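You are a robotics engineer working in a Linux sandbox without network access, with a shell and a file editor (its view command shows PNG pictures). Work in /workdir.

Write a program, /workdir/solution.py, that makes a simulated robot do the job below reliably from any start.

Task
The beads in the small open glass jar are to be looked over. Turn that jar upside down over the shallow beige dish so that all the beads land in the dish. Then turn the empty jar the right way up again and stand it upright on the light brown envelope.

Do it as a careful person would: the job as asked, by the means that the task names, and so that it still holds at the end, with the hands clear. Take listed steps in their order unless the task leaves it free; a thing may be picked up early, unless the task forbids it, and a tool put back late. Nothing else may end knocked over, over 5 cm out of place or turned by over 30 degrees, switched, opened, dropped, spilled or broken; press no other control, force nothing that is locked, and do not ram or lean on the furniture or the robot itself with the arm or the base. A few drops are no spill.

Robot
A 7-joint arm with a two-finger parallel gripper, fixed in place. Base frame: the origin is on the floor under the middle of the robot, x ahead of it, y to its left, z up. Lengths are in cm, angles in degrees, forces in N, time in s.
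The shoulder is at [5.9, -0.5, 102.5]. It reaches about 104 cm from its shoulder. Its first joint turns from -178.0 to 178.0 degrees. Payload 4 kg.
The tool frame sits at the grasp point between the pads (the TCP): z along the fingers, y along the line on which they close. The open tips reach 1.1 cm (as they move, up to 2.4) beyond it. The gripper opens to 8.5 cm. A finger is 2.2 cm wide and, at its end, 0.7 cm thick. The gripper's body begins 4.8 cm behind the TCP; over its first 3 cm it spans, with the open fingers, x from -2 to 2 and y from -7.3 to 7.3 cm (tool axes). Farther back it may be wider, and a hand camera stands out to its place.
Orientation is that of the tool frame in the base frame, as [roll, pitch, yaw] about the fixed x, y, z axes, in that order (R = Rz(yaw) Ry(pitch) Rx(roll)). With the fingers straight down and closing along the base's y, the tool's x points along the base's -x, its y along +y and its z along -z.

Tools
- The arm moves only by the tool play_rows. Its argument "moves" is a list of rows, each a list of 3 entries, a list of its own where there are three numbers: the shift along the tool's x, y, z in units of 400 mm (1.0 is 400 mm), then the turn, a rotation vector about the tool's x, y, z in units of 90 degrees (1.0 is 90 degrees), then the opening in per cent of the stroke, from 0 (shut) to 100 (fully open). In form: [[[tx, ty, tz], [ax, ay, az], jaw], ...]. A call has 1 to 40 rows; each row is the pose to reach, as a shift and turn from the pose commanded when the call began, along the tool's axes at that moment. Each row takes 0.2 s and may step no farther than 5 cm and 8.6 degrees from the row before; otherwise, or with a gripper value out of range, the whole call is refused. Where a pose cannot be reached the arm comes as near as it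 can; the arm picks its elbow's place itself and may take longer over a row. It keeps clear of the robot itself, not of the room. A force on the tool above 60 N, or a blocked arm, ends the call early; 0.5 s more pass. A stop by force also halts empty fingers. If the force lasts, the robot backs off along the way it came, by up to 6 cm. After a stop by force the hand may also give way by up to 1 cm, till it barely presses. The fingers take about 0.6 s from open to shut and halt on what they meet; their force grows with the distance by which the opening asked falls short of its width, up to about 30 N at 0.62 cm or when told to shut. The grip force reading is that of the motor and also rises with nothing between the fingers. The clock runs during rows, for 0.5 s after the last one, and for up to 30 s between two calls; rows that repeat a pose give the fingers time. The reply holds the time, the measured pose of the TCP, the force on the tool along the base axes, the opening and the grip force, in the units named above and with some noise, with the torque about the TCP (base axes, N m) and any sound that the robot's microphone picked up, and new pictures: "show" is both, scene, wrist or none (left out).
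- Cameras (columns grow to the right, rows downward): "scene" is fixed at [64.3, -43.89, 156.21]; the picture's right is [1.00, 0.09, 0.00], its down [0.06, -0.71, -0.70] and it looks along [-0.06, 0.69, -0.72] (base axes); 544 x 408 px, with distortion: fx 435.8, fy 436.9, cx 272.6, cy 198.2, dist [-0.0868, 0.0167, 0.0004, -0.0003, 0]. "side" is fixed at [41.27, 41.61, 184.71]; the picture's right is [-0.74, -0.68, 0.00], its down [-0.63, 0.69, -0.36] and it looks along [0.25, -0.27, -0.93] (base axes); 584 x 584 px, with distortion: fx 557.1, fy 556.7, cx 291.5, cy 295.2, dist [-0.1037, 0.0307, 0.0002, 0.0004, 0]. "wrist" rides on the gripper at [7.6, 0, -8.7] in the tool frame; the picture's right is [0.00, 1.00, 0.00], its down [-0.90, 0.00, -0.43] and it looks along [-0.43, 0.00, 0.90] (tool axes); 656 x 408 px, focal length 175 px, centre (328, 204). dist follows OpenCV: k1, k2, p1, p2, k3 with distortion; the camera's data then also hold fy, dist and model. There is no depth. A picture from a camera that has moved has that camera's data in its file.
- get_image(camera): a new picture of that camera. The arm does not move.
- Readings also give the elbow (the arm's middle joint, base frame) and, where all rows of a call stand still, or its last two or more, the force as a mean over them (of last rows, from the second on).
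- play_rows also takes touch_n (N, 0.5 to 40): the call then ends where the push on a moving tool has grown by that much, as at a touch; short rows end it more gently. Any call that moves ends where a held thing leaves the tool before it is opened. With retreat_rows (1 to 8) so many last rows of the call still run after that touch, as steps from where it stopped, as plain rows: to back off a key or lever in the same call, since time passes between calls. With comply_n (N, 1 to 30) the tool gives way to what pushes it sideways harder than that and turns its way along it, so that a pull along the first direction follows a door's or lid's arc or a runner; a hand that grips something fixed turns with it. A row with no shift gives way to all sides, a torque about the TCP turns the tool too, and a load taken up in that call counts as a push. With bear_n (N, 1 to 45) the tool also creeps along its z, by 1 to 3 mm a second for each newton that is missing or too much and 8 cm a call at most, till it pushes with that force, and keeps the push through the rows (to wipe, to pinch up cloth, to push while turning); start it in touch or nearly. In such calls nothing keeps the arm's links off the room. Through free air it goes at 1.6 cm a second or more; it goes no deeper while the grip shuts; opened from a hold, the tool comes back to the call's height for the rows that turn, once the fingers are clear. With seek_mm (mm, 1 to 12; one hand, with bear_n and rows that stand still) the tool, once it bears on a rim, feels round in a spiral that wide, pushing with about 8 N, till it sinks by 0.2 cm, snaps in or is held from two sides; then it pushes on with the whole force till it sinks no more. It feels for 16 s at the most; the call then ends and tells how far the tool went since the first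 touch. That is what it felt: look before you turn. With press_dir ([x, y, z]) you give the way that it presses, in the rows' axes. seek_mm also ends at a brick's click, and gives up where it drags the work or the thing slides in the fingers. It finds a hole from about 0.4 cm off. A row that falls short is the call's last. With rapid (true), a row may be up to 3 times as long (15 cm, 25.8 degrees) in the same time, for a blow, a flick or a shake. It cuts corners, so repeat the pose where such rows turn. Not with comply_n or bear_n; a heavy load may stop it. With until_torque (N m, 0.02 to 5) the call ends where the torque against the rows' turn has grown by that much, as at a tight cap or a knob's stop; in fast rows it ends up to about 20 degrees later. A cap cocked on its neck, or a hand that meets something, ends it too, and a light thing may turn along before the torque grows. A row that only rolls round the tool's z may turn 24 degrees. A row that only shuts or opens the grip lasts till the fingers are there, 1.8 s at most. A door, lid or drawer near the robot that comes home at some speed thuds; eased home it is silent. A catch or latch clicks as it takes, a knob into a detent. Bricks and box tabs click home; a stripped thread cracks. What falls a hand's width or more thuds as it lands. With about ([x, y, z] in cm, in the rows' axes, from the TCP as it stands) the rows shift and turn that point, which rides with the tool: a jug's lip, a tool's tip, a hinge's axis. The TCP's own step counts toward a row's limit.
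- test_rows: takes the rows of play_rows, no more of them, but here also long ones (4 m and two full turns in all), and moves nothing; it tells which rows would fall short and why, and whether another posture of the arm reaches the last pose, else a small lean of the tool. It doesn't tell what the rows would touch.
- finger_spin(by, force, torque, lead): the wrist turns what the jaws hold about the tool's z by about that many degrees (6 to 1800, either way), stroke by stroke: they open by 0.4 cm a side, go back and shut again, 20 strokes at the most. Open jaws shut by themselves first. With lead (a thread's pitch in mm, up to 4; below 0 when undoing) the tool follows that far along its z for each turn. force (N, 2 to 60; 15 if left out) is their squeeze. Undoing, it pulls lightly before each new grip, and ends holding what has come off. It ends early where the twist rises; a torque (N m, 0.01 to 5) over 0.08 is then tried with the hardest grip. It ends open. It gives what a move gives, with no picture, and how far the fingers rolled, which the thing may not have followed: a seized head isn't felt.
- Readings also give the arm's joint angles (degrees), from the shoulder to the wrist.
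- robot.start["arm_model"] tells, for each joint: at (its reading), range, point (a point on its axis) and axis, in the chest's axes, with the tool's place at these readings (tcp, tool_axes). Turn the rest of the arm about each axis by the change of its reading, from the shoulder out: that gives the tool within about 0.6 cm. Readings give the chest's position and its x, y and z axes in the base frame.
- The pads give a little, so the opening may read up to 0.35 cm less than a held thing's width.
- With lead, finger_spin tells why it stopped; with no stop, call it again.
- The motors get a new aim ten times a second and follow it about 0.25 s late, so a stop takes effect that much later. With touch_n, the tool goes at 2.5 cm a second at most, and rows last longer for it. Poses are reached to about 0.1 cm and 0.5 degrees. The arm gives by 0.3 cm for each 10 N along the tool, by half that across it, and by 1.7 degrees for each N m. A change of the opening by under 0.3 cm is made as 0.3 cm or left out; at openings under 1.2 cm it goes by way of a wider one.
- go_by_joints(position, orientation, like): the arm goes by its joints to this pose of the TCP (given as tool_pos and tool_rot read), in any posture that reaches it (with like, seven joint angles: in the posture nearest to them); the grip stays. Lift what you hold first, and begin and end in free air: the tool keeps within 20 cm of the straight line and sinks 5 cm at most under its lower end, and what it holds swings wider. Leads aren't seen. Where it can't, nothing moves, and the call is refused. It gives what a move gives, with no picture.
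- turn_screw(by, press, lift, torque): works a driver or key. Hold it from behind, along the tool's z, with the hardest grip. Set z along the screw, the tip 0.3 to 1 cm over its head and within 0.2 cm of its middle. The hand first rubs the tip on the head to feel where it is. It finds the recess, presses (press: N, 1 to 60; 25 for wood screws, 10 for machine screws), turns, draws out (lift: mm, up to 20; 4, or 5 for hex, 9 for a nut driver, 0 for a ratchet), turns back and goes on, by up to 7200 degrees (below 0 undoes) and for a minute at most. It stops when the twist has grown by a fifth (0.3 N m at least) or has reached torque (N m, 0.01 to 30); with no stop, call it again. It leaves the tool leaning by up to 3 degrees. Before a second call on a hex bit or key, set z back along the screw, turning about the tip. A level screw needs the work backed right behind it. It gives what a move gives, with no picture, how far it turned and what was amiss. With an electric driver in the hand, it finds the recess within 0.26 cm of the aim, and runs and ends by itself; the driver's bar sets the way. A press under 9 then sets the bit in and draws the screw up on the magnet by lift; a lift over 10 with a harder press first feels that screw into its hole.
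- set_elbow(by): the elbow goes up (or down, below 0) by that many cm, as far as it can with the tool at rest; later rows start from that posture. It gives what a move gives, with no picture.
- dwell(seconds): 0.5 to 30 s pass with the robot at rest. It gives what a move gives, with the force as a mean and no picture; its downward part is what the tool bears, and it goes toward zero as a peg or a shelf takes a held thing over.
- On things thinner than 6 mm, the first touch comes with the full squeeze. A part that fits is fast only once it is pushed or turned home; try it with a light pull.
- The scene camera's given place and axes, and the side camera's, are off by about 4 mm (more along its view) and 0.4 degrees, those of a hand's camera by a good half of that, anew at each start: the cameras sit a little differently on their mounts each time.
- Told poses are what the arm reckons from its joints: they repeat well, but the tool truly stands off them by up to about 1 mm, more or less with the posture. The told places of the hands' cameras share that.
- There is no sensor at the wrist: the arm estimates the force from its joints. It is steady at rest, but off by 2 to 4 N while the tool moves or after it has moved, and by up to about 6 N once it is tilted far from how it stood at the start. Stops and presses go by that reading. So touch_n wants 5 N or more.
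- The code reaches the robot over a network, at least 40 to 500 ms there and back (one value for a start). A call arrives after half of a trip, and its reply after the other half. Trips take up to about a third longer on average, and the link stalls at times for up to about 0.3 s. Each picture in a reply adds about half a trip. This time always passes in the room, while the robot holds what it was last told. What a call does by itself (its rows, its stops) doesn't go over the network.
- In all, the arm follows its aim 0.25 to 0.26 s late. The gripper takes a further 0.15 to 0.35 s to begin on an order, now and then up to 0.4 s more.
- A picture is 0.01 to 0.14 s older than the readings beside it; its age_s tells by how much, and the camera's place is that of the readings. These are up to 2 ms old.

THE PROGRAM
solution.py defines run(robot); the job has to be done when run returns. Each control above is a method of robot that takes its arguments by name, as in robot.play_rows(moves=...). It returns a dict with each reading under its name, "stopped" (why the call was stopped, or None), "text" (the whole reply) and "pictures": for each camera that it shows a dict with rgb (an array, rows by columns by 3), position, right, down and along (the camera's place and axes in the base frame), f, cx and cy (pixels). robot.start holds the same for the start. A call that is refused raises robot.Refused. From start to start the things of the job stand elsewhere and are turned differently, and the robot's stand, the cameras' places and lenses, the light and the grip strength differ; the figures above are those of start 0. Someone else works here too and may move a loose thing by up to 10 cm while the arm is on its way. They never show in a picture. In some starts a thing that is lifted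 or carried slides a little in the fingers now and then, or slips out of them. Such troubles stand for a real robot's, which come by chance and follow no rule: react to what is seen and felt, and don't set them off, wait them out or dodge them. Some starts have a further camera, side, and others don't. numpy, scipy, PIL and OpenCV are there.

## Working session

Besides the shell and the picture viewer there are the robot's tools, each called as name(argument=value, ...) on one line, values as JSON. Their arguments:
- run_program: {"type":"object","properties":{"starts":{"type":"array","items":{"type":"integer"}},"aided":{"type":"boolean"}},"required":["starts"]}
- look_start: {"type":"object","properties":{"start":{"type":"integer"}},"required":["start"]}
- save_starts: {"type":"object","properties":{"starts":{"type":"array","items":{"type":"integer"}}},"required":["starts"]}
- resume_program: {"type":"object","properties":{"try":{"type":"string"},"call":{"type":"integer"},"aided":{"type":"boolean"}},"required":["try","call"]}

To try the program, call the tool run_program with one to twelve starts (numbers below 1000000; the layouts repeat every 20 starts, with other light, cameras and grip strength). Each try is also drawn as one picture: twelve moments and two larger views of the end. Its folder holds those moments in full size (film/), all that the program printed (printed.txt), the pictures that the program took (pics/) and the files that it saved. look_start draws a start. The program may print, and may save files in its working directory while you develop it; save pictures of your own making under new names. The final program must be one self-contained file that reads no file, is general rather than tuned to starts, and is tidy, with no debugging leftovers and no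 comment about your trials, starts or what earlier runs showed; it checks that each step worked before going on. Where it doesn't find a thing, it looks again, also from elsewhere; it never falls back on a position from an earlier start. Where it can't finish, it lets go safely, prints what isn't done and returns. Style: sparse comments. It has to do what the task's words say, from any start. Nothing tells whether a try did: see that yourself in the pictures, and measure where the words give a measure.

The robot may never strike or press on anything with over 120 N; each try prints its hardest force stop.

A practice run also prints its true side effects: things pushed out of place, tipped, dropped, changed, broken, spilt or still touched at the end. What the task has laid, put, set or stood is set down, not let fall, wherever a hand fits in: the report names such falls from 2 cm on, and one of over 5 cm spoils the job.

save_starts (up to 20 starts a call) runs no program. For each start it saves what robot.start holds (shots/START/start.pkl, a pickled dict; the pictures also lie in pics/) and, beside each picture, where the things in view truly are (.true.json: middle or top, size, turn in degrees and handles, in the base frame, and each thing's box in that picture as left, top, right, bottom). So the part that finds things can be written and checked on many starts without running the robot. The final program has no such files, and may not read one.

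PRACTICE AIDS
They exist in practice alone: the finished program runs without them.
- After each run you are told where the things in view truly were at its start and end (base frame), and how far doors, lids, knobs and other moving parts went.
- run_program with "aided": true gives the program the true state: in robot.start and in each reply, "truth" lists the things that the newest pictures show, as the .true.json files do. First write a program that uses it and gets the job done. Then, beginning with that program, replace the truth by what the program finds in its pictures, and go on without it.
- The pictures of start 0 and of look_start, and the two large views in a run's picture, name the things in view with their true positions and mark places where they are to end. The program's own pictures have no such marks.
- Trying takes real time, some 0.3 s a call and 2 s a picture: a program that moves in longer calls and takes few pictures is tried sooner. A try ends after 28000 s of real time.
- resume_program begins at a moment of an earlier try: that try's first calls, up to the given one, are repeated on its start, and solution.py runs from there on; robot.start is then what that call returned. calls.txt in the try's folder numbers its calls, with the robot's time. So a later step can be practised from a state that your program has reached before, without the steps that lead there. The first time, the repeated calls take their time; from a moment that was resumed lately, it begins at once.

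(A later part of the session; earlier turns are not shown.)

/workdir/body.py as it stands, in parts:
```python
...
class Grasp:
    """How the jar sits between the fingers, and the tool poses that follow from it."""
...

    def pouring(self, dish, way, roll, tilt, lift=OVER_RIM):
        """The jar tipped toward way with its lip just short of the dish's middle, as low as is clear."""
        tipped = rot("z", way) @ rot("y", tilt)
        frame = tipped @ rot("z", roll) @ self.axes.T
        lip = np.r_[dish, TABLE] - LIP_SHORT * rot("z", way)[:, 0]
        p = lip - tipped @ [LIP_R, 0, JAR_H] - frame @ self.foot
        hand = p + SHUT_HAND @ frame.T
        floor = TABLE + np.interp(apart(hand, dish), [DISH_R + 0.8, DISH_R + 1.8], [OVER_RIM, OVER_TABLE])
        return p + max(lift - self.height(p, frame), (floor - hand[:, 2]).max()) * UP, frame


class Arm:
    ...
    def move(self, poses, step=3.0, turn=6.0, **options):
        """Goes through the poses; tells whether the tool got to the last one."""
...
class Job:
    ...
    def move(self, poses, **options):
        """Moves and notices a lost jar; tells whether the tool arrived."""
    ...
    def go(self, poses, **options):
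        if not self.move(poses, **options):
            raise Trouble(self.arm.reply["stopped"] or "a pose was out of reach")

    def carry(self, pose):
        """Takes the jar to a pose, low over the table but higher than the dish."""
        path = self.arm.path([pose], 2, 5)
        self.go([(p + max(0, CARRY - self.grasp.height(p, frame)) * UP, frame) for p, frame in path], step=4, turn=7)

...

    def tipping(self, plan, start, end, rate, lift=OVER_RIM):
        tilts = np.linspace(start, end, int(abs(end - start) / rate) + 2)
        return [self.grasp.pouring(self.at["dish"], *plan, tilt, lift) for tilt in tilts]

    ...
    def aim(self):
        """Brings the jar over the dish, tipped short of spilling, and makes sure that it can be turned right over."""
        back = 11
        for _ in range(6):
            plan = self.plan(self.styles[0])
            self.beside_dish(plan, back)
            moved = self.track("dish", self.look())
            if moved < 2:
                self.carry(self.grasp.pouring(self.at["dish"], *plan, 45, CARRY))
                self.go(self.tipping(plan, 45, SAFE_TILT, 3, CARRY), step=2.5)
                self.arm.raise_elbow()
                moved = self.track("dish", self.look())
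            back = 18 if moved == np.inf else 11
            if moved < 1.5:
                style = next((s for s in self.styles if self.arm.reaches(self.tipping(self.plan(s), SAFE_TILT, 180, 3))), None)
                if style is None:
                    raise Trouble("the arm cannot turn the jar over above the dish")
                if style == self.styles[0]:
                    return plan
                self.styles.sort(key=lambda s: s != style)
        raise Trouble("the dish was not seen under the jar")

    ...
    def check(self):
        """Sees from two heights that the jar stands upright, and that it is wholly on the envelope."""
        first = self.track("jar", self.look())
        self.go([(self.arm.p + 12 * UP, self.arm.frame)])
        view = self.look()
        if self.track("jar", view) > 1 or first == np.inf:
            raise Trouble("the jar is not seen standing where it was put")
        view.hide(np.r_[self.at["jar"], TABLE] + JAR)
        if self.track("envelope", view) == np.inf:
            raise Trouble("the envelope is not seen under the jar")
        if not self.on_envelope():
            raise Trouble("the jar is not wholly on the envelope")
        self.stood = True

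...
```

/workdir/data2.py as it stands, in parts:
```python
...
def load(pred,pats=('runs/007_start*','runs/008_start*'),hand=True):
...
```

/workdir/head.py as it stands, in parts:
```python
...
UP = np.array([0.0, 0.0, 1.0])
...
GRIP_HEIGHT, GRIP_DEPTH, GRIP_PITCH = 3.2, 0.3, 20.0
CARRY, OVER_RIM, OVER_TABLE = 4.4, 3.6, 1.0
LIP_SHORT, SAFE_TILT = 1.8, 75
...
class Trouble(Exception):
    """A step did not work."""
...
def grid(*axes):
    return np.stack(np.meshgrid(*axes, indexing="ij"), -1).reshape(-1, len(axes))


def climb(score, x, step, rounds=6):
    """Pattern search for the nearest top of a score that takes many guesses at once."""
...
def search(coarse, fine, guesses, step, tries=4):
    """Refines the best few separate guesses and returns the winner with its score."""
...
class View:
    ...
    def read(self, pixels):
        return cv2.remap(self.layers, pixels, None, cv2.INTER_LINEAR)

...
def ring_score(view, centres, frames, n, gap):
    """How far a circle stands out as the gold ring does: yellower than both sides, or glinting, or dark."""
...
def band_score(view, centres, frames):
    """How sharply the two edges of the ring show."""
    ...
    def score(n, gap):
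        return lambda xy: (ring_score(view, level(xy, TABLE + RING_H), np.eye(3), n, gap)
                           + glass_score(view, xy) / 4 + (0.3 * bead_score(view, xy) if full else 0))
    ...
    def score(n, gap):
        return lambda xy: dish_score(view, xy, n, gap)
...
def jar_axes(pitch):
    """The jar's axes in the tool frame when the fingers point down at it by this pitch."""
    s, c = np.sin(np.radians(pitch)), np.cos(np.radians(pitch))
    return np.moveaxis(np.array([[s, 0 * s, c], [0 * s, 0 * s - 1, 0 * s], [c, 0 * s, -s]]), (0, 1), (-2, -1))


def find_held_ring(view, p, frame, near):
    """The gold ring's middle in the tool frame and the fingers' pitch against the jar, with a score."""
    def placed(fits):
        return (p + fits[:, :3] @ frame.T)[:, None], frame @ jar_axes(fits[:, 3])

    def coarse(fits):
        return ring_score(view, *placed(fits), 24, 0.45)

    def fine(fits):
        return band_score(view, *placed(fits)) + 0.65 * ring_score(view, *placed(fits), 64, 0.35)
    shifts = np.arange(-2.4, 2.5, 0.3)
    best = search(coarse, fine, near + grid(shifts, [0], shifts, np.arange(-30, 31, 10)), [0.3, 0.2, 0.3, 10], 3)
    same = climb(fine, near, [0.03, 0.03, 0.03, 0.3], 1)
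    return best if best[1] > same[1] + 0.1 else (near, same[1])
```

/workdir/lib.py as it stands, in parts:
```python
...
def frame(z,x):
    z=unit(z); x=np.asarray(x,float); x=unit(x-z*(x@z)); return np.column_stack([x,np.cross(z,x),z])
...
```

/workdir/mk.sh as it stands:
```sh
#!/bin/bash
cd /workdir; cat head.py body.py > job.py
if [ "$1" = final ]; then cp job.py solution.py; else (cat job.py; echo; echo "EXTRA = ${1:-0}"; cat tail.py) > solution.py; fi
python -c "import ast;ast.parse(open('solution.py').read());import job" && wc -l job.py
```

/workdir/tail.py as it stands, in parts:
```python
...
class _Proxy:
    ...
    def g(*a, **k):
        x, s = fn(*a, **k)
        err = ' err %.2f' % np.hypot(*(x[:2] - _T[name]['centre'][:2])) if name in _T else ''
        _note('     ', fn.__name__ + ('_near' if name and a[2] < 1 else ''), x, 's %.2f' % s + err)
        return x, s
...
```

run_program(starts=[24,25,28,29,30,31,32,33,34,35,36,37], aided=true)

```text
start 24: the program ran to its end; ended at 80 s after 46 calls; force stops 0; side effects: none; picture: runs/009_start24/film.png
truly, at the start (base frame, cm): bead jar middle [67.6, 10.9, 83.1], turned 10.0 degrees; scrap dish middle [54.1, -11.2, 81.5], turned 91.0 degrees; kraft envelope middle [61.6, 38.2, 80.0], turned -65.0 degrees
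truly, at the end (base frame, cm): bead jar middle [61.7, 38.1, 83.2], turned 40.0 degrees; scrap dish middle [54.1, -11.2, 81.5], turned 91.0 degrees; kraft envelope middle [61.6, 38.2, 80.0], turned -65.0 degrees; big acorn mask middle [82.2, 22.5, 80.2], turned -80.0 degrees; slim acorn mask middle [84.7, 21.8, 80.2], turned -80.0 degrees; round acorn mask middle [85.9, 20.1, 80.2], turned -80.0 degrees; leaf card middle [88.0, 21.1, 80.2], turned -80.0 degrees; rust card base middle [86.5, 62.5, 80.0], turned -93.0 degrees; birch leaf mask middle [89.0, 22.2, 80.2], turned -80.0 degrees; clear press lid middle [94.5, 41.4, 81.4], turned to -0.0 degrees (shut 0.0, open 180.0); stamp press middle [94.5, 40.7, 80.9], turned -86.0 degrees; beech leaf mask middle [88.4, 18.2, 80.2], turned -80.0 degrees
truly, parts that move: tweezers leg turns from 0 (shut) to 4 (open) degrees: -0 at the start, -0 to -0 on the way, -0 at the end; clear press lid turns from 0 (shut) to 180 (open) degrees: -0 at the start, -0 to -0 on the way, -0 at the end
Done.

start 25: the program ran to its end; ended at 72 s after 44 calls; force stops 0; side effects: none; picture: runs/009_start25/film.png
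truly, at the start (base frame, cm): bead jar middle [53.6, 16.2, 83.1], turned -135.0 degrees; scrap dish middle [57.4, -9.5, 81.5], turned 135.0 degrees; kraft envelope middle [56.2, 36.5, 80.0], turned 109.0 degrees
truly, at the end (base frame, cm): bead jar middle [56.4, 36.4, 83.2], turned -101.0 degrees; scrap dish middle [57.4, -9.5, 81.5], turned 135.0 degrees; kraft envelope middle [56.2, 36.5, 80.0], turned 109.0 degrees; big acorn mask middle [82.2, 27.5, 80.2], turned -80.0 degrees; round acorn mask middle [85.9, 25.1, 80.2], turned -80.0 degrees; leaf card middle [88.0, 26.1, 80.2], turned -80.0 degrees
truly, parts that move: tweezers leg turns from 0 (shut) to 4 (open) degrees: -0 at the start, -0 to -0 on the way, -0 at the end; clear press lid turns from 0 (shut) to 180 (open) degrees: -0 at the start, -0 to -0 on the way, -0 at the end
Done.

start 28: the program ran to its end; ended at 75 s after 44 calls; force stops 0; side effects: none; picture: runs/009_start28/film.png
truly, at the start (base frame, cm): bead jar middle [57.0, 15.7, 83.1], turned 2.0 degrees; scrap dish middle [77.9, -14.1, 81.5], turned 86.0 degrees; kraft envelope middle [73.3, 28.2, 80.0], turned -161.0 degrees
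truly, at the end (base frame, cm): bead jar middle [73.4, 28.0, 83.2], turned 22.0 degrees; scrap dish middle [77.9, -14.1, 81.5], turned 86.0 degrees; kraft envelope middle [73.3, 28.2, 80.0], turned -161.0 degrees; big acorn mask middle [87.2, 22.5, 80.2], turned -80.0 degrees; slim acorn mask middle [89.7, 21.8, 80.2], turned -80.0 degrees; round acorn mask middle [90.9, 20.1, 80.2], turned -80.0 degrees; leaf card middle [93.0, 21.1, 80.2], turned -80.0 degrees; birch leaf mask middle [94.0, 22.2, 80.2], turned -80.0 degrees; round magnet middle [96.0, 35.4, 81.0], turned 90.0 degrees; beech leaf mask middle [93.4, 18.2, 80.2], turned -80.0 degrees; maple leaf mask middle [97.6, 19.8, 80.2], turned -80.0 degrees; clear press lid middle [99.5, 41.4, 81.4], turned to -0.0 degrees (shut 0.0, open 180.0); stamp press middle [99.5, 40.7, 80.9], turned -86.0 degrees; small acorn mask middle [101.2, 21.7, 80.2], turned -115.0 degrees; tweezers leg middle [92.3, 3.9, 80.7], turned to -0.0 degrees (shut 0.0, open 4.0); bent tweezers middle [92.7, 3.3, 81.0], turned 7.0 degrees
truly, parts that move: tweezers leg turns from 0 (shut) to 4 (open) degrees: -0 at the start, -0 to -0 on the way, -0 at the end; clear press lid turns from 0 (shut) to 180 (open) degrees: -0 at the start, -0 to -0 on the way, -0 at the end
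Done.

start 29: the program ran to its end; ended at 91 s after 44 calls; force stops 0; side effects: none; picture: runs/009_start29/film.png
truly, at the start (base frame, cm): bead jar middle [73.6, 24.1, 83.1], turned -21.0 degrees; scrap dish middle [55.2, 3.6, 81.5], turned -127.0 degrees; kraft envelope middle [66.5, 41.5, 80.0], turned -109.0 degrees
truly, at the end (base frame, cm): bead jar middle [66.9, 41.4, 83.2], turned -5.0 degrees; scrap dish middle [55.2, 3.6, 81.5], turned -127.0 degrees; kraft envelope middle [66.5, 41.5, 80.0], turned -109.0 degrees; big acorn mask middle [82.2, 22.5, 80.2], turned -80.0 degrees; round magnet middle [91.0, 35.4, 81.0], turned 90.0 degrees; slim acorn mask middle [84.7, 21.8, 80.2], turned -80.0 degrees; rust card base middle [86.5, 62.5, 80.0], turned -93.0 degrees; clear press lid middle [94.5, 41.4, 81.4], turned to -0.0 degrees (shut 0.0, open 180.0); stamp press middle [94.5, 40.8, 80.9], turned -86.0 degrees; round acorn mask middle [85.9, 20.1, 80.2], turned -80.0 degrees; leaf card middle [88.0, 21.1, 80.2], turned -80.0 degrees; birch leaf mask middle [89.0, 22.2, 80.2], turned -80.0 degrees; beech leaf mask middle [88.4, 18.2, 80.2], turned -80.0 degrees; round magnet middle [98.1, 45.6, 81.0], turned -90.0 degrees; bone folder middle [87.6, 71.2, 80.3], turned -2.0 degrees; maple leaf mask middle [92.6, 19.8, 80.2], turned -80.0 degrees
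truly, parts that move: clear press lid turns from 0 (shut) to 180 (open) degrees: -0 at the start, -0 to -0 on the way, -0 at the end; tweezers leg turns from 0 (shut) to 4 (open) degrees: -0 at the start, -0 to -0 on the way, -0 at the end
Done.

start 30: the program ran to its end; ended at 79 s after 44 calls; force stops 0; side effects: none; picture: runs/009_start30/film.png
truly, at the start (base frame, cm): bead jar middle [58.4, 33.1, 83.1], turned 166.0 degrees; scrap dish middle [66.1, -1.7, 81.5], turned 52.0 degrees; kraft envelope middle [67.8, 48.2, 80.0], turned -76.0 degrees
truly, at the end (base frame, cm): bead jar middle [68.0, 48.4, 83.2], turned -166.0 degrees; scrap dish middle [66.1, -1.7, 81.5], turned 52.0 degrees; kraft envelope middle [67.8, 48.2, 80.0], turned -76.0 degrees; rust card base middle [91.5, 62.5, 80.0], turned -93.0 degrees; big acorn mask middle [87.2, 22.5, 80.2], turned -80.0 degrees; round magnet middle [96.0, 35.4, 81.0], turned 90.0 degrees; clear press lid middle [99.5, 41.4, 81.4], turned to -0.0 degrees (shut 0.0, open 180.0); stamp press middle [99.5, 40.8, 80.9], turned -86.0 degrees; bone folder middle [92.6, 71.2, 80.3], turned -2.0 degrees
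truly, parts that move: clear press lid turns from 0 (shut) to 180 (open) degrees: -0 at the start, -0 to -0 on the way, -0 at the end; tweezers leg turns from 0 (shut) to 4 (open) degrees: -0 at the start, -0 to -0 on the way, -0 at the end
Done.

start 31: the program ran to its end; ended at 100 s after 68 calls; force stops 0; side effects: none; picture: runs/009_start31/film.png
truly, at the start (base frame, cm): bead jar middle [77.5, 37.9, 83.1], turned -32.0 degrees; scrap dish middle [61.5, 11.1, 81.5], turned -111.0 degrees; kraft envelope middle [68.1, 57.0, 80.0], turned 49.0 degrees
truly, at the end (base frame, cm): bead jar middle [67.8, 56.6, 83.2], turned -6.0 degrees; scrap dish middle [61.5, 11.1, 81.5], turned -111.0 degrees; kraft envelope middle [67.9, 56.8, 80.0], turned 47.0 degrees; rust card base middle [91.5, 67.5, 80.0], turned -93.0 degrees; round magnet middle [96.0, 40.4, 81.0], turned 90.0 degrees; big acorn mask middle [87.2, 27.5, 80.2], turned -80.0 degrees; bone folder middle [92.6, 76.2, 80.3], turned -2.0 degrees; clear press lid middle [99.5, 46.4, 81.4], turned to -0.0 degrees (shut 0.0, open 180.0); stamp press middle [99.5, 45.7, 80.9], turned -86.0 degrees
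truly, parts that move: clear press lid turns from 0 (shut) to 180 (open) degrees: -0 at the start, -0 to -0 on the way, -0 at the end; tweezers leg turns from 0 (shut) to 4 (open) degrees: -0 at the start, -0 to -0 on the way, -0 at the end
Trouble: a pose was out of reach
Done.

start 32: the program ran to its end; ended at 95 s after 57 calls; force stops 0; side effects: none; picture: runs/009_start32/film.png
truly, at the start (base frame, cm): bead jar middle [48.2, 23.1, 83.1], turned 76.0 degrees; scrap dish middle [49.5, 8.1, 81.5], turned -66.0 degrees; kraft envelope middle [58.0, 48.2, 80.0], turned 65.0 degrees
truly, at the end (base frame, cm): bead jar middle [58.3, 48.1, 83.2], turned 122.0 degrees; scrap dish middle [49.5, 8.1, 81.5], turned -66.0 degrees; kraft envelope middle [58.0, 48.2, 80.0], turned 65.0 degrees; big acorn mask middle [77.2, 27.5, 80.2], turned -80.0 degrees; round magnet middle [86.0, 40.4, 81.0], turned 90.0 degrees; rust card base middle [81.5, 67.5, 80.0], turned -93.0 degrees; slim acorn mask middle [79.7, 26.8, 80.2], turned -80.0 degrees; clear press lid middle [89.5, 46.4, 81.4], turned to -0.0 degrees (shut 0.0, open 180.0); round acorn mask middle [80.9, 25.1, 80.2], turned -80.0 degrees; stamp press middle [89.5, 45.7, 80.9], turned -86.0 degrees; leaf card middle [83.0, 26.1, 80.2], turned -80.0 degrees; birch leaf mask middle [84.0, 27.2, 80.2], turned -80.0 degrees
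truly, parts that move: tweezers leg turns from 0 (shut) to 4 (open) degrees: -0 at the start, -0 to -0 on the way, -0 at the end; clear press lid turns from 0 (shut) to 180 (open) degrees: -0 at the start, -0 to -0 on the way, -0 at the end
Trouble: the jar slipped out of the fingers
Done.

start 33: the program ran to its end; ended at 73 s after 44 calls; force stops 0; side effects: none; picture: runs/009_start33/film.png
truly, at the start (base frame, cm): bead jar middle [47.0, 16.2, 83.1], turned -178.0 degrees; scrap dish middle [56.6, -2.4, 81.5], turned -137.0 degrees; kraft envelope middle [55.3, 41.4, 80.0], turned -144.0 degrees
truly, at the end (base frame, cm): bead jar middle [55.5, 41.3, 83.2], turned -150.0 degrees; scrap dish middle [56.6, -2.4, 81.5], turned -137.0 degrees; kraft envelope middle [55.3, 41.4, 80.0], turned -144.0 degrees; big acorn mask middle [77.2, 27.5, 80.2], turned -80.0 degrees; round acorn mask middle [80.9, 25.1, 80.2], turned -80.0 degrees; round magnet middle [86.0, 40.4, 81.0], turned 90.0 degrees; leaf card middle [83.0, 26.1, 80.2], turned -80.0 degrees; birch leaf mask middle [84.0, 27.2, 80.2], turned -80.0 degrees; beech leaf mask middle [83.4, 23.2, 80.2], turned -80.0 degrees
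truly, parts that move: tweezers leg turns from 0 (shut) to 4 (open) degrees: -0 at the start, -0 to -0 on the way, -0 at the end; clear press lid turns from 0 (shut) to 180 (open) degrees: -0 at the start, -0 to -0 on the way, -0 at the end
Done.

start 34: the program ran to its end; ended at 70 s after 44 calls; force stops 0; side effects: none; picture: runs/009_start34/film.png
truly, at the start (base frame, cm): bead jar middle [63.4, 12.0, 83.1], turned -131.0 degrees; scrap dish middle [74.3, 5.8, 81.5], turned 79.0 degrees; kraft envelope middle [65.6, 34.2, 80.0], turned 19.0 degrees
truly, at the end (base frame, cm): bead jar middle [65.8, 34.0, 83.2], turned -100.0 degrees; scrap dish middle [74.3, 5.8, 81.5], turned 79.0 degrees; kraft envelope middle [65.6, 34.2, 80.0], turned 19.0 degrees; big acorn mask middle [87.2, 27.5, 80.2], turned -80.0 degrees; slim acorn mask middle [89.7, 26.8, 80.2], turned -80.0 degrees; round acorn mask middle [90.9, 25.1, 80.2], turned -80.0 degrees; leaf card middle [93.0, 26.1, 80.2], turned -80.0 degrees; birch leaf mask middle [94.0, 27.2, 80.2], turned -80.0 degrees; round magnet middle [96.0, 40.4, 81.0], turned 90.0 degrees; beech leaf mask middle [93.4, 23.2, 80.2], turned -80.0 degrees; maple leaf mask middle [97.6, 24.8, 80.2], turned -80.0 degrees
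truly, parts that move: tweezers leg turns from 0 (shut) to 4 (open) degrees: -0 at the start, -0 to -0 on the way, -0 at the end; clear press lid turns from 0 (shut) to 180 (open) degrees: -0 at the start, -0 to -0 on the way, -0 at the end
Done.

start 35: the program ran to its end; ended at 73 s after 44 calls; force stops 0; side effects: none; picture: runs/009_start35/film.png
truly, at the start (base frame, cm): bead jar middle [63.1, 27.5, 83.1], turned 49.0 degrees; scrap dish middle [60.1, -4.5, 81.5], turned 152.0 degrees; kraft envelope middle [66.6, 50.7, 80.0], turned 96.0 degrees
truly, at the end (base frame, cm): bead jar middle [66.7, 50.7, 83.2], turned 81.0 degrees; scrap dish middle [60.1, -4.5, 81.5], turned 152.0 degrees; kraft envelope middle [66.6, 50.7, 80.0], turned 96.0 degrees; rust card base middle [86.5, 67.5, 80.0], turned -93.0 degrees; big acorn mask middle [82.2, 27.5, 80.2], turned -80.0 degrees; round magnet middle [91.0, 40.4, 81.0], turned 90.0 degrees; slim acorn mask middle [84.7, 26.8, 80.2], turned -80.0 degrees; clear press lid middle [94.5, 46.4, 81.4], turned to -0.0 degrees (shut 0.0, open 180.0); stamp press middle [94.5, 45.7, 80.9], turned -86.0 degrees; round acorn mask middle [85.9, 25.1, 80.2], turned -80.0 degrees; leaf card middle [88.0, 26.1, 80.2], turned -80.0 degrees; birch leaf mask middle [89.0, 27.2, 80.2], turned -80.0 degrees; bone folder middle [87.6, 76.2, 80.3], turned -2.0 degrees; beech leaf mask middle [88.4, 23.2, 80.2], turned -80.0 degrees
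truly, parts that move: tweezers leg turns from 0 (shut) to 4 (open) degrees: -0 at the start, -0 to -0 on the way, -0 at the end; clear press lid turns from 0 (shut) to 180 (open) degrees: -0 at the start, -0 to -0 on the way, -0 at the end
Done.

start 36: the program ran to its end; ended at 75 s after 44 calls; force stops 0; side effects: none; picture: runs/009_start36/film.png
truly, at the start (base frame, cm): bead jar middle [62.9, 3.7, 83.1], turned -162.0 degrees; scrap dish middle [61.3, -9.8, 81.5], turned -34.0 degrees; kraft envelope middle [65.2, 21.0, 80.0], turned 151.0 degrees
truly, at the end (base frame, cm): bead jar middle [65.2, 21.3, 83.2], turned -139.0 degrees; scrap dish middle [61.3, -9.8, 81.5], turned -34.0 degrees; kraft envelope middle [65.2, 21.0, 80.0], turned 151.0 degrees; big acorn mask middle [82.2, 17.5, 80.2], turned -80.0 degrees; slim acorn mask middle [84.7, 16.8, 80.2], turned -80.0 degrees; round acorn mask middle [85.9, 15.1, 80.2], turned -80.0 degrees; leaf card middle [88.0, 16.1, 80.2], turned -80.0 degrees; birch leaf mask middle [89.0, 17.2, 80.2], turned -80.0 degrees; round magnet middle [91.0, 30.4, 81.0], turned 90.0 degrees; beech leaf mask middle [88.4, 13.2, 80.2], turned -80.0 degrees; maple leaf mask middle [92.6, 14.8, 80.2], turned -80.0 degrees; clear press lid middle [94.5, 36.4, 81.4], turned to -0.0 degrees (shut 0.0, open 180.0); stamp press middle [94.5, 35.8, 80.9], turned -86.0 degrees; tweezers leg middle [87.3, -1.1, 80.7], turned to -0.0 degrees (shut 0.0, open 4.0); bent tweezers middle [87.7, -1.7, 81.0], turned 7.0 degrees; round magnet middle [98.1, 40.6, 81.0], turned -90.0 degrees
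truly, parts that move: tweezers leg turns from 0 (shut) to 4 (open) degrees: -0 at the start, -0 to -0 on the way, -0 at the end; clear press lid turns from 0 (shut) to 180 (open) degrees: -0 at the start, -0 to -0 on the way, -0 at the end
Done.

start 37: the program ran to its end; ended at 79 s after 44 calls; force stops 0; side effects: none; picture: runs/009_start37/film.png
truly, at the start (base frame, cm): bead jar middle [60.5, 17.9, 83.1], turned -119.0 degrees; scrap dish middle [69.4, -15.7, 81.5], turned 148.0 degrees; kraft envelope middle [65.5, 33.4, 80.0], turned 124.0 degrees
truly, at the end (base frame, cm): bead jar middle [65.6, 33.4, 83.2], turned -97.0 degrees; scrap dish middle [69.4, -15.7, 81.5], turned 148.0 degrees; kraft envelope middle [65.5, 33.4, 80.0], turned 124.0 degrees; big acorn mask middle [82.2, 22.5, 80.2], turned -80.0 degrees; round acorn mask middle [85.9, 20.1, 80.2], turned -80.0 degrees; round magnet middle [91.0, 35.4, 81.0], turned 90.0 degrees; leaf card middle [88.0, 21.1, 80.2], turned -80.0 degrees; birch leaf mask middle [89.0, 22.2, 80.2], turned -80.0 degrees; beech leaf mask middle [88.4, 18.2, 80.2], turned -80.0 degrees; clear press lid middle [94.5, 41.4, 81.4], turned to -0.0 degrees (shut 0.0, open 180.0); stamp press middle [94.5, 40.7, 80.9], turned -86.0 degrees; maple leaf mask middle [92.6, 19.8, 80.2], turned -80.0 degrees; rust card base middle [86.5, 62.5, 80.0], turned -93.0 degrees; small acorn mask middle [96.2, 21.7, 80.2], turned -115.0 degrees
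truly, parts that move: tweezers leg turns from 0 (shut) to 4 (open) degrees: -0 at the start, -0 to -0 on the way, -0 at the end; clear press lid turns from 0 (shut) to 180 (open) degrees: -0 at the start, -0 to -0 on the way, -0 at the end
Done.
```

```bash
cd /workdir; python summ.py 009 | cut -c1-250; grep -A400 "pour/beside" runs/009_start31/notes.txt | grep -v "find_jar \|find_envelope \|find_dish " | cut -c1-190 | head -34
```

```text
start24     ez 102 grip 44 jar_ 0.53/0.1 dish 0.59/0.2 enve 0.61/0.1 held 1.00/0.0 fits  ih [0.1 0.1 0.3] shorts 1
start25     ez 108 grip 38 jar_ 0.63/0.2 dish 0.64/0.2 enve 0.82/0.2 held 1.16/0.0 fits  ih [0.1 0.  0.3] shorts 1
start28     ez 94 grip 34 jar_ 0.52/0.1 dish 0.61/0.4 enve 0.60/0.2 held 1.09/0.0 fits  ih [ 0.1 -0.   0.3] shorts 1
start29     ez 112 grip 31 jar_ 0.72/0.1 dish 0.71/0.3 enve 0.73/0.4 held 1.23/0.0 fits  ih [ 0.1 -0.   0.4] shorts 1
start30     ez 103 grip 39 jar_ 0.71/0.2 dish 0.72/0.4 enve 0.84/0.3 held 1.22/0.0 fits 1.97 -0.06 -0.44 20. ih [0.5 0.1 0.3] shorts 1
start31     ez 104 grip 39 jar_ 0.03/2.8 dish 0.00/0.8 enve 0.64/0.2 held 1.16/0.0 fits 0.66 0.04 -0.38 26.25|0.21 0.04 -0.57 67.5 ih [0.1 0.2 0.4] shorts 3
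start32     ez 109 grip 35 jar_ 0.61/0.3 dish 0.69/0.2 enve 0.67/0.3 held 1.22/0.0 fits  ih [0.2 0.  0.5] shorts 1
start33     ez 105 grip 33 jar_ 0.66/0.3 dish 0.72/0.9 enve 0.75/0.2 held 1.08/0.0 fits  ih [ 0.  -0.1  0.4] shorts 1
start34     ez 97 grip 38 jar_ 0.55/0.2 dish 0.71/0.2 enve 0.56/0.4 held 1.09/0.0 fits  ih [ 0.2 -0.1  0.3] shorts 1
start35     ez 107 grip 36 jar_ 0.59/0.5 dish 0.71/0.7 enve 0.45/0.5 held 1.09/0.0 fits  ih [ 0.3 -0.1  0.7] shorts 1
start36     ez 107 grip 44 jar_ 0.65/0.1 dish 0.63/0.4 enve 0.60/0.2 held 1.16/0.0 fits  ih [0.1 0.  0.2] shorts 1
start37     ez 98 grip 35 jar_ 0.58/0.2 dish 0.72/0.2 enve 0.81/0.1 held 1.16/0.0 fits 1.35 0.11 -0.49 22.5|1.11 -0.04 -0.74 27.5 ih [-0.5 -0.   0.1] shorts 1
32 pour/beside_dish/carry play 57.6 [59.87, 19.26, 87.61] th0 [60, 69, 28, 64, 38, 82, -126] ez 116.99 w 5.0 38.4 F [-3, 3, -1] 
33 place/heading test every row is in reach
34 place/carry play 62.1 [58.9, 55.49, 87.63] th0 [82, 64, 33, 82, 89, 30, -145] ez 120.41 w 5.0 38.8 F [1, 4, 1] 
35 place IMG jar [59.0, 55.5, 86.7] 6 ih [-0.8  0.   0.4] dish [61.5, 11.1] env [68.1, 57.0]
      find_held_ring [ 0.66  0.04 -0.38 26.25] s 1.21
      find_envelope_near [68.1  57.05 51.25] s 0.83 err 0.05
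36 place/set_down/heading test every row is in reach
37 place/set_down/carry play 64.2 [68.2, 57.05, 88.48] th6 [66, 65, 22, 64, 73, 29, -115] ez 119.99 w 5.0 39.5 F [2, 4, 0] 
38 place/set_down IMG jar [68.0, 57.0, 87.3] 4 ih [-1.2  0.   0.3] dish [61.5, 11.1] env [68.1, 57.0]
      find_held_ring [ 0.21  0.04 -0.57 67.5 ] s 1.27
39 place/set_down play 67.5 [68.2, 57.14, 84.67] th41 [47, 76, -18, 17, 38, 66, -47] ez 112.9 w 5.0 38.8 F [0, 3, -1] stopped in row 13: the force on the tool changed by as much as was ask o
40 place/set_down play 68.8 [68.2, 57.14, 84.66] th40 [47, 76, -17, 18, 38, 66, -48] ez 113.11 w 8.53 0.0 F [1, 2, -1] 
41 place/set_down play 70.2 [64.32, 56.42, 91.57] th40 [47, 64, -17, 31, 38, 66, -52] ez 120.8 w 8.53 0.0 F [2, 3, -1] 
42 check IMG jar [65.1, 56.3, 83.2] 0 ih [-3.5  0.3  7.6] dish [61.5, 11.1] env [67.9, 56.8]
      find_jar_near [67.7  57.38] s 0.03 err 2.82
43 check play 72.1 [64.26, 56.38, 101.2] th40 [51, 69, -16, 2, 35, 86, -39] ez 117.8 w 8.53 0.1 F [0, 2, -1]  out of reach, approached as far as the arm can: row 5 (row 5: joint 4 at its end
44 let_go play 72.9 [64.25, 56.37, 101.16] th40 [51, 69, -16, 2, 35, 86, -39] ez 117.8 w 8.53 0.0 F [0, 2, -1] 
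45 survey go_b 78.3 [44.39, 17.03, 106.99] th44 [20, 1, -15, 107, 18, 52, -43] ez 144.6 w 8.53 0.0 F [1, 3, 0] 
46 survey IMG jar [65.1, 56.3, 83.2] 0 ih [  8.3 -39.3  30.4] dish [61.5, 11.1] env [67.9, 56.8]
      find_jar_near [65.19 56.5 ] s 0.66 err 0.22
      find_dish_near [61.35 11.32] s 0.78 err 0.26
      find_envelope_near [67.77 56.97 48.75] s 0.87 err 0.21
47 pick/heading test every row is in reach
48 pick/near_jar play 81.5 [58.17, 55.6, 93.53] th0 [76, 56, 19, 80, 87, 42, -132] ez 125.81 w 8.53 0.1 F [1, 3, 1] 
49 pick/near_jar IMG jar [65.1, 56.3, 83.2] 0 ih [-7.3  0.2 10.1] dish [61.5, 11.1] env [67.9, 56.8]
      find_jar_near [65.12 56.39] s 0.70 err 0.09
      find_dish_near [60.75 11.32] s 0.00 err 0.78
50 pick/near_jar play 83.1 [58.43, 55.47, 85.59] th0 [76, 65, 21, 80, 94, 41, -145] ez 120.29 w 8.53 0.1 F [2, 4, 2] 
51 pick/near_jar IMG jar [65.1, 56.3, 83.2] 0 ih [0.  0.2 7.1] dish [61.5, 11.1] env [67.9, 56.8]
      find_jar_near [65.12 56.37] s 0.82 err 0.07
52 pick/near_jar play 85.0 [64.8, 56.37, 83.22] th0 [70, 70, 21, 70, 93, 38, -140] ez 116.3 w 8.53 0.0 F [1, 5, 1] 
53 pick/near_jar IMG jar [65.1, 56.3, 83.2] 0 ih [0.1 0.1 0.3] dish [61.5, 11.1] env [67.9, 56.8]
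      find_jar_near [65.15 56.3 ] s 0.87 err 0.05
54 pick play 86.6 [64.8, 56.34, 83.19] th0 [70, 70, 21, 70, 93, 38, -140] ez 116.3 w 5.0 39.0 F [2, 4, 2] 
```

```bash
cd /workdir; python - <<'EOF'
s=open('head.py').read()
a=s.index('def find_held_ring')
s=s[:a]+'''def find_held_ring(view, p, frame, near):
    """The gold ring's middle in the tool frame and the fingers' pitch against the jar, with a score."""
    def placed(fits):
        return (p + fits[:, :3] @ frame.T)[:, None], frame @ jar_axes(fits[:, 3])

    def likely(fits):
        # A ring looks alike when tilted as far to the other side of the line of sight.
        return -0.004 * np.abs(fits[:, 3] - near[3]) - (np.abs(fits[:, 3] - GRIP_PITCH) > 22)

    def coarse(fits):
        return ring_score(view, *placed(fits), 24, 0.45) + likely(fits)

    def fine(fits):
        return band_score(view, *placed(fits)) + 0.65 * ring_score(view, *placed(fits), 64, 0.35) + likely(fits)
    shifts = np.arange(-2.1, 2.2, 0.3)
    best = search(coarse, fine, near + grid(shifts, [0], shifts, np.arange(-18, 19, 6)), [0.3, 0.2, 0.3, 6], 3)
    same = climb(fine, near, [0.03, 0.03, 0.03, 0.3], 1)
    return best if best[1] > same[1] + 0.1 else (near, same[1])
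'''
s=s.replace("CARRY, OVER_RIM, OVER_TABLE = 4.4, 3.6, 1.0","CARRY, POUR, OVER_RIM, OVER_TABLE = 4.4, 4.1, 3.6, 1.0")
open('head.py','w').write(s)
s=open('body.py').read()
s=s.replace("tilt, lift=OVER_RIM)","tilt, lift)").replace("rate, lift=OVER_RIM)","rate, lift=POUR)")
s=s.replace('''        path = self.arm.path([pose], 2, 5)
''','''        path = self.arm.path([pose], 1.6, 4)
        path = self.arm.path(path[:1], 0.55, 1.4) + path[1:]
''')
s=s.replace('''        self.go([(self.arm.p + 12 * UP, self.arm.frame)])''','''        self.move([(self.arm.p + 12 * UP, self.arm.frame)])''')
s=s.replace('''            back = 18 if moved == np.inf else 11
''','''            if np.linalg.norm(self.grasp.foot + GRIP_HEIGHT * self.grasp.axes[:, 2] - [0, 0, GRIP_DEPTH]) > 1.6:
                raise Trouble("the jar has slid too far in the fingers")
            back = 18 if moved == np.inf else 11
''')
open('body.py','w').write(s)
EOF
./mk.sh 1; cat > t14.py <<'EOF'
from data2 import *
V=load(lambda e:re.search('pour|place',e['tag']) and 'beads' not in e['tag'],('runs/00[789]_start*',),hand=False); R={}; d=None
for v in V:
    if v.d!=d: near=Grasp().fit; d=v.d
    j=v.T['bead jar']; ih=(np.array(j['centre'])-v.p)@v.R
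    x,s=find_held_ring(v,v.p,v.R,near); g=Grasp(x)
    tilt=np.degrees(np.arccos(v.R[2]@g.axes[:,2]))
    e=np.r_[g.foot+3.15*g.axes[:,2]-ih,tilt-j['tilt'],s]; R.setdefault(v.tag,[]).append(e)
    if x is not near or abs(e[3])>4: print(v.d,v.tag,v.n,x,ih,e)
    near=x
for k,r in R.items(): r=np.array(r); print(k,r.mean(0),r.std(0),np.abs(r).max(0),r[:,4].min())
EOF
python t14.py
```

```text
675 job.py
007_start11 pour 28 [ 2.33  0.   -0.27 14.  ] [0.74 0.08 0.19] [ 0.03 -0.08 -0.07  0.75  1.36]
007_start11 place 32 [ 1.24 -0.03 -0.72 20.  ] [-0.31 -0.06  0.23] [ 0.04  0.04 -0.4  -1.69  1.21]
007_start11 place/set_down 35 [ 1.24 -0.03 -0.72 20.  ] [-0.3  -0.09  0.15] [ 0.03  0.06 -0.32  4.    1.2 ]
007_start13 pour/aim 19 [ 1.56 -0.03  0.18 19.25] [0.06 0.1  0.82] [-0.02 -0.13 -0.11  0.74  1.38]
007_start15 pour 49 [ 1.56  0.   -0.25 20.  ] [-0.04  0.11  0.25] [ 0.1  -0.11  0.05  4.18  1.38]
007_start15 place 60 [ 1.77  0.   -0.72 21.12] [0.2  0.03 0.09] [ 0.07 -0.03 -0.23 -0.96  1.25]
008_start18 pour/aim 19 [ 1.56  0.   -0.25 20.  ] [-0.24 -0.13  0.37] [ 0.3   0.13 -0.07  4.    1.39]
008_start18 pour 21 [ 1.56  0.   -0.25 20.  ] [-0.19 -0.04  0.45] [ 0.24  0.04 -0.15  4.17  1.43]
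008_start18 pour 28 [ 2.31 -0.01 -0.72 20.  ] [ 0.73 -0.14 -0.12] [ 0.07  0.13 -0.04  0.24  1.37]
008_start19 pour/aim 35 [ 1.69  0.    0.18 15.5 ] [0.2  0.02 0.7 ] [-0.05 -0.02 -0.09  1.46  1.38]
008_start20 pour 39 [ 2.52 -0.01 -0.6  18.12] [ 0.97  0.08 -0.11] [ 0.02 -0.09  0.    1.02  1.4 ]
008_start20 place/set_down 49 [ 2.5   0.04 -0.36 14.75] [1.02 0.08 0.07] [-0.07 -0.04 -0.02  0.55  1.21]
009_start30 pour 30 [ 1.97 -0.06 -0.44 20.  ] [0.47 0.03 0.2 ] [-0.   -0.09 -0.09  0.94  1.35]
009_start31 place 35 [ 0.75  0.03 -0.47 23.75] [-0.84  0.01  0.42] [ 0.13  0.02 -0.25 -2.65  1.19]
009_start31 place/set_down 38 [ 0.32  0.03 -0.49 24.5 ] [-1.15  0.02  0.33] [ 0.02  0.01 -0.16 -2.49  1.22]
009_start31 place 59 [ 1.54  0.01 -0.21 20.  ] [ 0.13 -0.02  0.29] [-0.09  0.03  0.05  0.31  1.14]
009_start37 pour 21 [ 1.56  0.   -0.25 20.  ] [-0.18  0.01  0.34] [ 0.23 -0.01 -0.04  4.13  1.39]
009_start37 pour 23 [ 1.56  0.   -0.25 20.  ] [-0.11  0.03  0.26] [ 0.16 -0.03  0.04  4.08  1.36]
009_start37 pour 30 [ 1.37  0.11 -0.51 21.88] [-0.22  0.14  0.36] [ 0.11 -0.03 -0.27  2.3   1.36]
009_start37 place 35 [ 1.13 -0.04 -0.75 27.12] [-0.49 -0.07  0.15] [ 0.19  0.03 -0.18  0.42  1.14]
pour/aim [-0.02 -0.   -0.1   0.32  1.31] [0.11 0.07 0.14 1.22 0.08] [0.39 0.17 0.46 4.   1.43] 1.1090723355081253
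pour [-0.02 -0.01 -0.1   0.54  1.4 ] [0.11 0.07 0.15 1.2  0.05] [0.35 0.18 0.49 4.18 1.46] 1.211492664250003
place [-0.01  0.02 -0.1  -0.18  1.19] [0.08 0.07 0.14 0.92 0.07] [0.19 0.18 0.41 2.82 1.31] 0.9940083438459484
place/set_down [-0.03 -0.   -0.09  0.09  1.18] [0.09 0.07 0.13 1.04 0.05] [0.23 0.16 0.44 4.   1.27] 1.068055720788318
```

run_program(starts=[31,38,39,40,41,42,43,44,45,46,47,48], aided=true)

```text
start 31: the program ran to its end; ended at 85 s after 46 calls; force stops 0; side effects: none; picture: runs/010_start31/film.png
truly, at the start (base frame, cm): bead jar middle [77.5, 37.9, 83.1], turned -32.0 degrees; scrap dish middle [61.5, 11.1, 81.5], turned -111.0 degrees; kraft envelope middle [68.1, 57.0, 80.0], turned 49.0 degrees
truly, at the end (base frame, cm): bead jar middle [68.3, 56.9, 83.2], turned -7.0 degrees; scrap dish middle [61.5, 11.1, 81.5], turned -111.0 degrees; kraft envelope middle [68.1, 57.0, 80.0], turned 49.0 degrees
truly, parts that move: clear press lid turns from 0 (shut) to 180 (open) degrees: -0 at the start, -0 to -0 on the way, -0 at the end; tweezers leg turns from 0 (shut) to 4 (open) degrees: -0 at the start, -0 to -0 on the way, -0 at the end
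Done.

start 38: the program ran to its end; ended at 134 s after 76 calls; force stops 0; side effects: none; picture: runs/010_start38/film.png
truly, at the start (base frame, cm): bead jar middle [67.5, 11.6, 83.1], turned 27.0 degrees; scrap dish middle [60.7, -12.4, 81.5], turned 81.0 degrees; kraft envelope middle [67.9, 37.5, 80.0], turned 46.0 degrees
truly, at the end (base frame, cm): bead jar middle [67.9, 37.3, 83.2], turned 29.0 degrees; scrap dish middle [60.7, -12.4, 81.5], turned 81.0 degrees; kraft envelope middle [67.9, 37.5, 80.0], turned 46.0 degrees
truly, parts that move: tweezers leg turns from 0 (shut) to 4 (open) degrees: -0 at the start, -0 to -0 on the way, -0 at the end; clear press lid turns from 0 (shut) to 180 (open) degrees: -0 at the start, -0 to -0 on the way, -0 at the end
Trouble: the jar slipped out of the fingers
Trouble: the jar slipped out of the fingers
Done.

start 39: the program ran to its end; ended at 86 s after 46 calls; force stops 0; side effects: none; picture: runs/010_start39/film.png
truly, at the start (base frame, cm): bead jar middle [66.4, 23.6, 83.1], turned 50.0 degrees; scrap dish middle [69.3, -7.4, 81.5], turned -5.0 degrees; kraft envelope middle [72.3, 39.9, 80.0], turned -26.0 degrees
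truly, at the end (base frame, cm): bead jar middle [72.5, 39.8, 83.2], turned 65.0 degrees; scrap dish middle [69.3, -7.4, 81.5], turned -5.0 degrees; kraft envelope middle [72.3, 39.9, 80.0], turned -26.0 degrees
truly, parts that move: tweezers leg turns from 0 (shut) to 4 (open) degrees: -0 at the start, -0 to -0 on the way, -0 at the end; clear press lid turns from 0 (shut) to 180 (open) degrees: -0 at the start, -0 to -0 on the way, -0 at the end
Done.

start 40: the program ran to its end; ended at 103 s after 61 calls; force stops 0; side effects: none; picture: runs/010_start40/film.png
truly, at the start (base frame, cm): bead jar middle [61.7, 20.8, 83.1], turned 85.0 degrees; scrap dish middle [75.9, -2.0, 81.5], turned 65.0 degrees; kraft envelope middle [69.0, 48.7, 80.0], turned -67.0 degrees
truly, at the end (base frame, cm): bead jar middle [69.1, 48.7, 83.2], turned 135.0 degrees; scrap dish middle [75.9, -2.0, 81.5], turned 65.0 degrees; kraft envelope middle [69.0, 48.7, 80.0], turned -67.0 degrees
truly, parts that move: tweezers leg turns from 0 (shut) to 4 (open) degrees: -0 at the start, -0 to -0 on the way, -0 at the end; clear press lid turns from 0 (shut) to 180 (open) degrees: -0 at the start, -0 to -0 on the way, -0 at the end
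Trouble: the jar slipped out of the fingers
Done.

start 41: the program ran to its end; ended at 82 s after 46 calls; force stops 0; side effects: none; picture: runs/010_start41/film.png
truly, at the start (base frame, cm): bead jar middle [61.0, 5.7, 83.1], turned -37.0 degrees; scrap dish middle [52.1, -4.7, 81.5], turned 76.0 degrees; kraft envelope middle [51.2, 24.1, 80.0], turned -78.0 degrees
truly, at the end (base frame, cm): bead jar middle [51.3, 24.2, 83.2], turned -20.0 degrees; scrap dish middle [52.1, -4.7, 81.5], turned 76.0 degrees; kraft envelope middle [51.2, 24.1, 80.0], turned -79.0 degrees; big acorn mask middle [77.2, 17.5, 80.2], turned -80.0 degrees
truly, parts that move: tweezers leg turns from 0 (shut) to 4 (open) degrees: -0 at the start, -0 to -0 on the way, -0 at the end; clear press lid turns from 0 (shut) to 180 (open) degrees: -0 at the start, -0 to -0 on the way, -0 at the end
Done.

start 42: the program ran to its end; ended at 99 s after 46 calls; force stops 0; side effects: none; picture: runs/010_start42/film.png
truly, at the start (base frame, cm): bead jar middle [53.3, -1.0, 83.1], turned -135.0 degrees; scrap dish middle [67.8, 1.7, 81.5], turned 120.0 degrees; kraft envelope middle [63.5, 26.1, 80.0], turned 147.0 degrees
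truly, at the end (base frame, cm): bead jar middle [63.5, 26.3, 83.2], turned -78.0 degrees; scrap dish middle [67.8, 1.7, 81.5], turned 120.0 degrees; kraft envelope middle [63.5, 26.1, 80.0], turned 147.0 degrees
truly, parts that move: tweezers leg turns from 0 (shut) to 4 (open) degrees: -0 at the start, -0 to -0 on the way, -0 at the end; clear press lid turns from 0 (shut) to 180 (open) degrees: -0 at the start, -0 to -0 on the way, -0 at the end
Done.

start 43: the program ran to its end; ended at 87 s after 46 calls; force stops 0; side effects: none; picture: runs/010_start43/film.png
truly, at the start (base frame, cm): bead jar middle [69.8, -0.1, 83.1], turned 104.0 degrees; scrap dish middle [63.9, -15.2, 81.5], turned -148.0 degrees; kraft envelope middle [67.1, 31.7, 80.0], turned 162.0 degrees
truly, at the end (base frame, cm): bead jar middle [67.3, 31.9, 83.2], turned 138.0 degrees; scrap dish middle [63.9, -15.2, 81.5], turned -148.0 degrees; kraft envelope middle [67.1, 31.7, 80.0], turned 162.0 degrees
truly, parts that move: tweezers leg turns from 0 (shut) to 4 (open) degrees: -0 at the start, -0 to -0 on the way, -0 at the end; clear press lid turns from 0 (shut) to 180 (open) degrees: -0 at the start, -0 to -0 on the way, -0 at the end
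Done.

start 44: the program ran to its end; ended at 101 s after 46 calls; force stops 0; side effects: none; picture: runs/010_start44/film.png
truly, at the start (base frame, cm): bead jar middle [67.6, 10.9, 83.1], turned 10.0 degrees; scrap dish middle [54.1, -11.2, 81.5], turned 91.0 degrees; kraft envelope middle [61.6, 38.2, 80.0], turned -65.0 degrees
truly, at the end (base frame, cm): bead jar middle [61.6, 38.2, 83.2], turned 41.0 degrees; scrap dish middle [54.1, -11.2, 81.5], turned 91.0 degrees; kraft envelope middle [61.6, 38.2, 80.0], turned -65.0 degrees
truly, parts that move: tweezers leg turns from 0 (shut) to 4 (open) degrees: -0 at the start, -0 to -0 on the way, -0 at the end; clear press lid turns from 0 (shut) to 180 (open) degrees: -0 at the start, -0 to -0 on the way, -0 at the end
Done.

start 45: the program ran to its end; ended at 87 s after 46 calls; force stops 0; side effects: none; picture: runs/010_start45/film.png
truly, at the start (base frame, cm): bead jar middle [53.6, 16.2, 83.1], turned -135.0 degrees; scrap dish middle [57.4, -9.5, 81.5], turned 135.0 degrees; kraft envelope middle [56.2, 36.5, 80.0], turned 109.0 degrees
truly, at the end (base frame, cm): bead jar middle [56.3, 36.5, 83.2], turned -101.0 degrees; scrap dish middle [57.4, -9.5, 81.5], turned 135.0 degrees; kraft envelope middle [56.2, 36.5, 80.0], turned 109.0 degrees
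truly, parts that move: tweezers leg turns from 0 (shut) to 4 (open) degrees: -0 at the start, -0 to -0 on the way, -0 at the end; clear press lid turns from 0 (shut) to 180 (open) degrees: -0 at the start, -0 to -0 on the way, -0 at the end
Done.

start 46: the program ran to its end; ended at 99 s after 46 calls; force stops 0; side effects: none; picture: runs/010_start46/film.png
truly, at the start (base frame, cm): bead jar middle [61.6, 20.2, 83.1], turned 23.0 degrees; scrap dish middle [79.2, -15.9, 81.5], turned -4.0 degrees; kraft envelope middle [71.8, 49.9, 80.0], turned 34.0 degrees
truly, at the end (base frame, cm): bead jar middle [71.7, 49.9, 83.2], turned 78.0 degrees; scrap dish middle [79.2, -15.9, 81.5], turned -4.0 degrees; kraft envelope middle [71.8, 49.9, 80.0], turned 34.0 degrees
truly, parts that move: tweezers leg turns from 0 (shut) to 4 (open) degrees: -0 at the start, -0 to -0 on the way, -0 at the end; clear press lid turns from 0 (shut) to 180 (open) degrees: -0 at the start, -0 to -0 on the way, -0 at the end
Done.

start 47: the program ran to its end; ended at 100 s after 46 calls; force stops 0; side effects: none; picture: runs/010_start47/film.png
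truly, at the start (base frame, cm): bead jar middle [64.2, 8.7, 83.1], turned 125.0 degrees; scrap dish middle [66.7, -12.1, 81.5], turned 121.0 degrees; kraft envelope middle [61.4, 26.4, 80.0], turned 66.0 degrees; big acorn mask middle [77.2, 22.5, 80.2], turned -80.0 degrees
truly, at the end (base frame, cm): bead jar middle [61.9, 26.1, 83.2], turned 144.0 degrees; scrap dish middle [66.7, -12.1, 81.5], turned 121.0 degrees; kraft envelope middle [61.4, 26.4, 80.0], turned 66.0 degrees; big acorn mask middle [77.2, 22.5, 80.2], turned -80.0 degrees; slim acorn mask middle [79.7, 21.8, 80.2], turned -80.0 degrees
truly, parts that move: tweezers leg turns from 0 (shut) to 4 (open) degrees: -0 at the start, -0 to -0 on the way, -0 at the end; clear press lid turns from 0 (shut) to 180 (open) degrees: -0 at the start, -0 to -0 on the way, -0 at the end
Done.

start 48: the program ran to its end; ended at 92 s after 46 calls; force stops 0; side effects: none; picture: runs/010_start48/film.png
truly, at the start (base frame, cm): bead jar middle [57.0, 15.7, 83.1], turned 2.0 degrees; scrap dish middle [77.9, -14.1, 81.5], turned 86.0 degrees; kraft envelope middle [73.3, 28.2, 80.0], turned -161.0 degrees
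truly, at the end (base frame, cm): bead jar middle [73.6, 28.0, 83.2], turned 21.0 degrees; scrap dish middle [77.9, -14.1, 81.5], turned 86.0 degrees; kraft envelope middle [73.3, 28.2, 80.0], turned -161.0 degrees
truly, parts that move: tweezers leg turns from 0 (shut) to 4 (open) degrees: -0 at the start, -0 to -0 on the way, -0 at the end; clear press lid turns from 0 (shut) to 180 (open) degrees: -0 at the start, -0 to -0 on the way, -0 at the end
Done.
```

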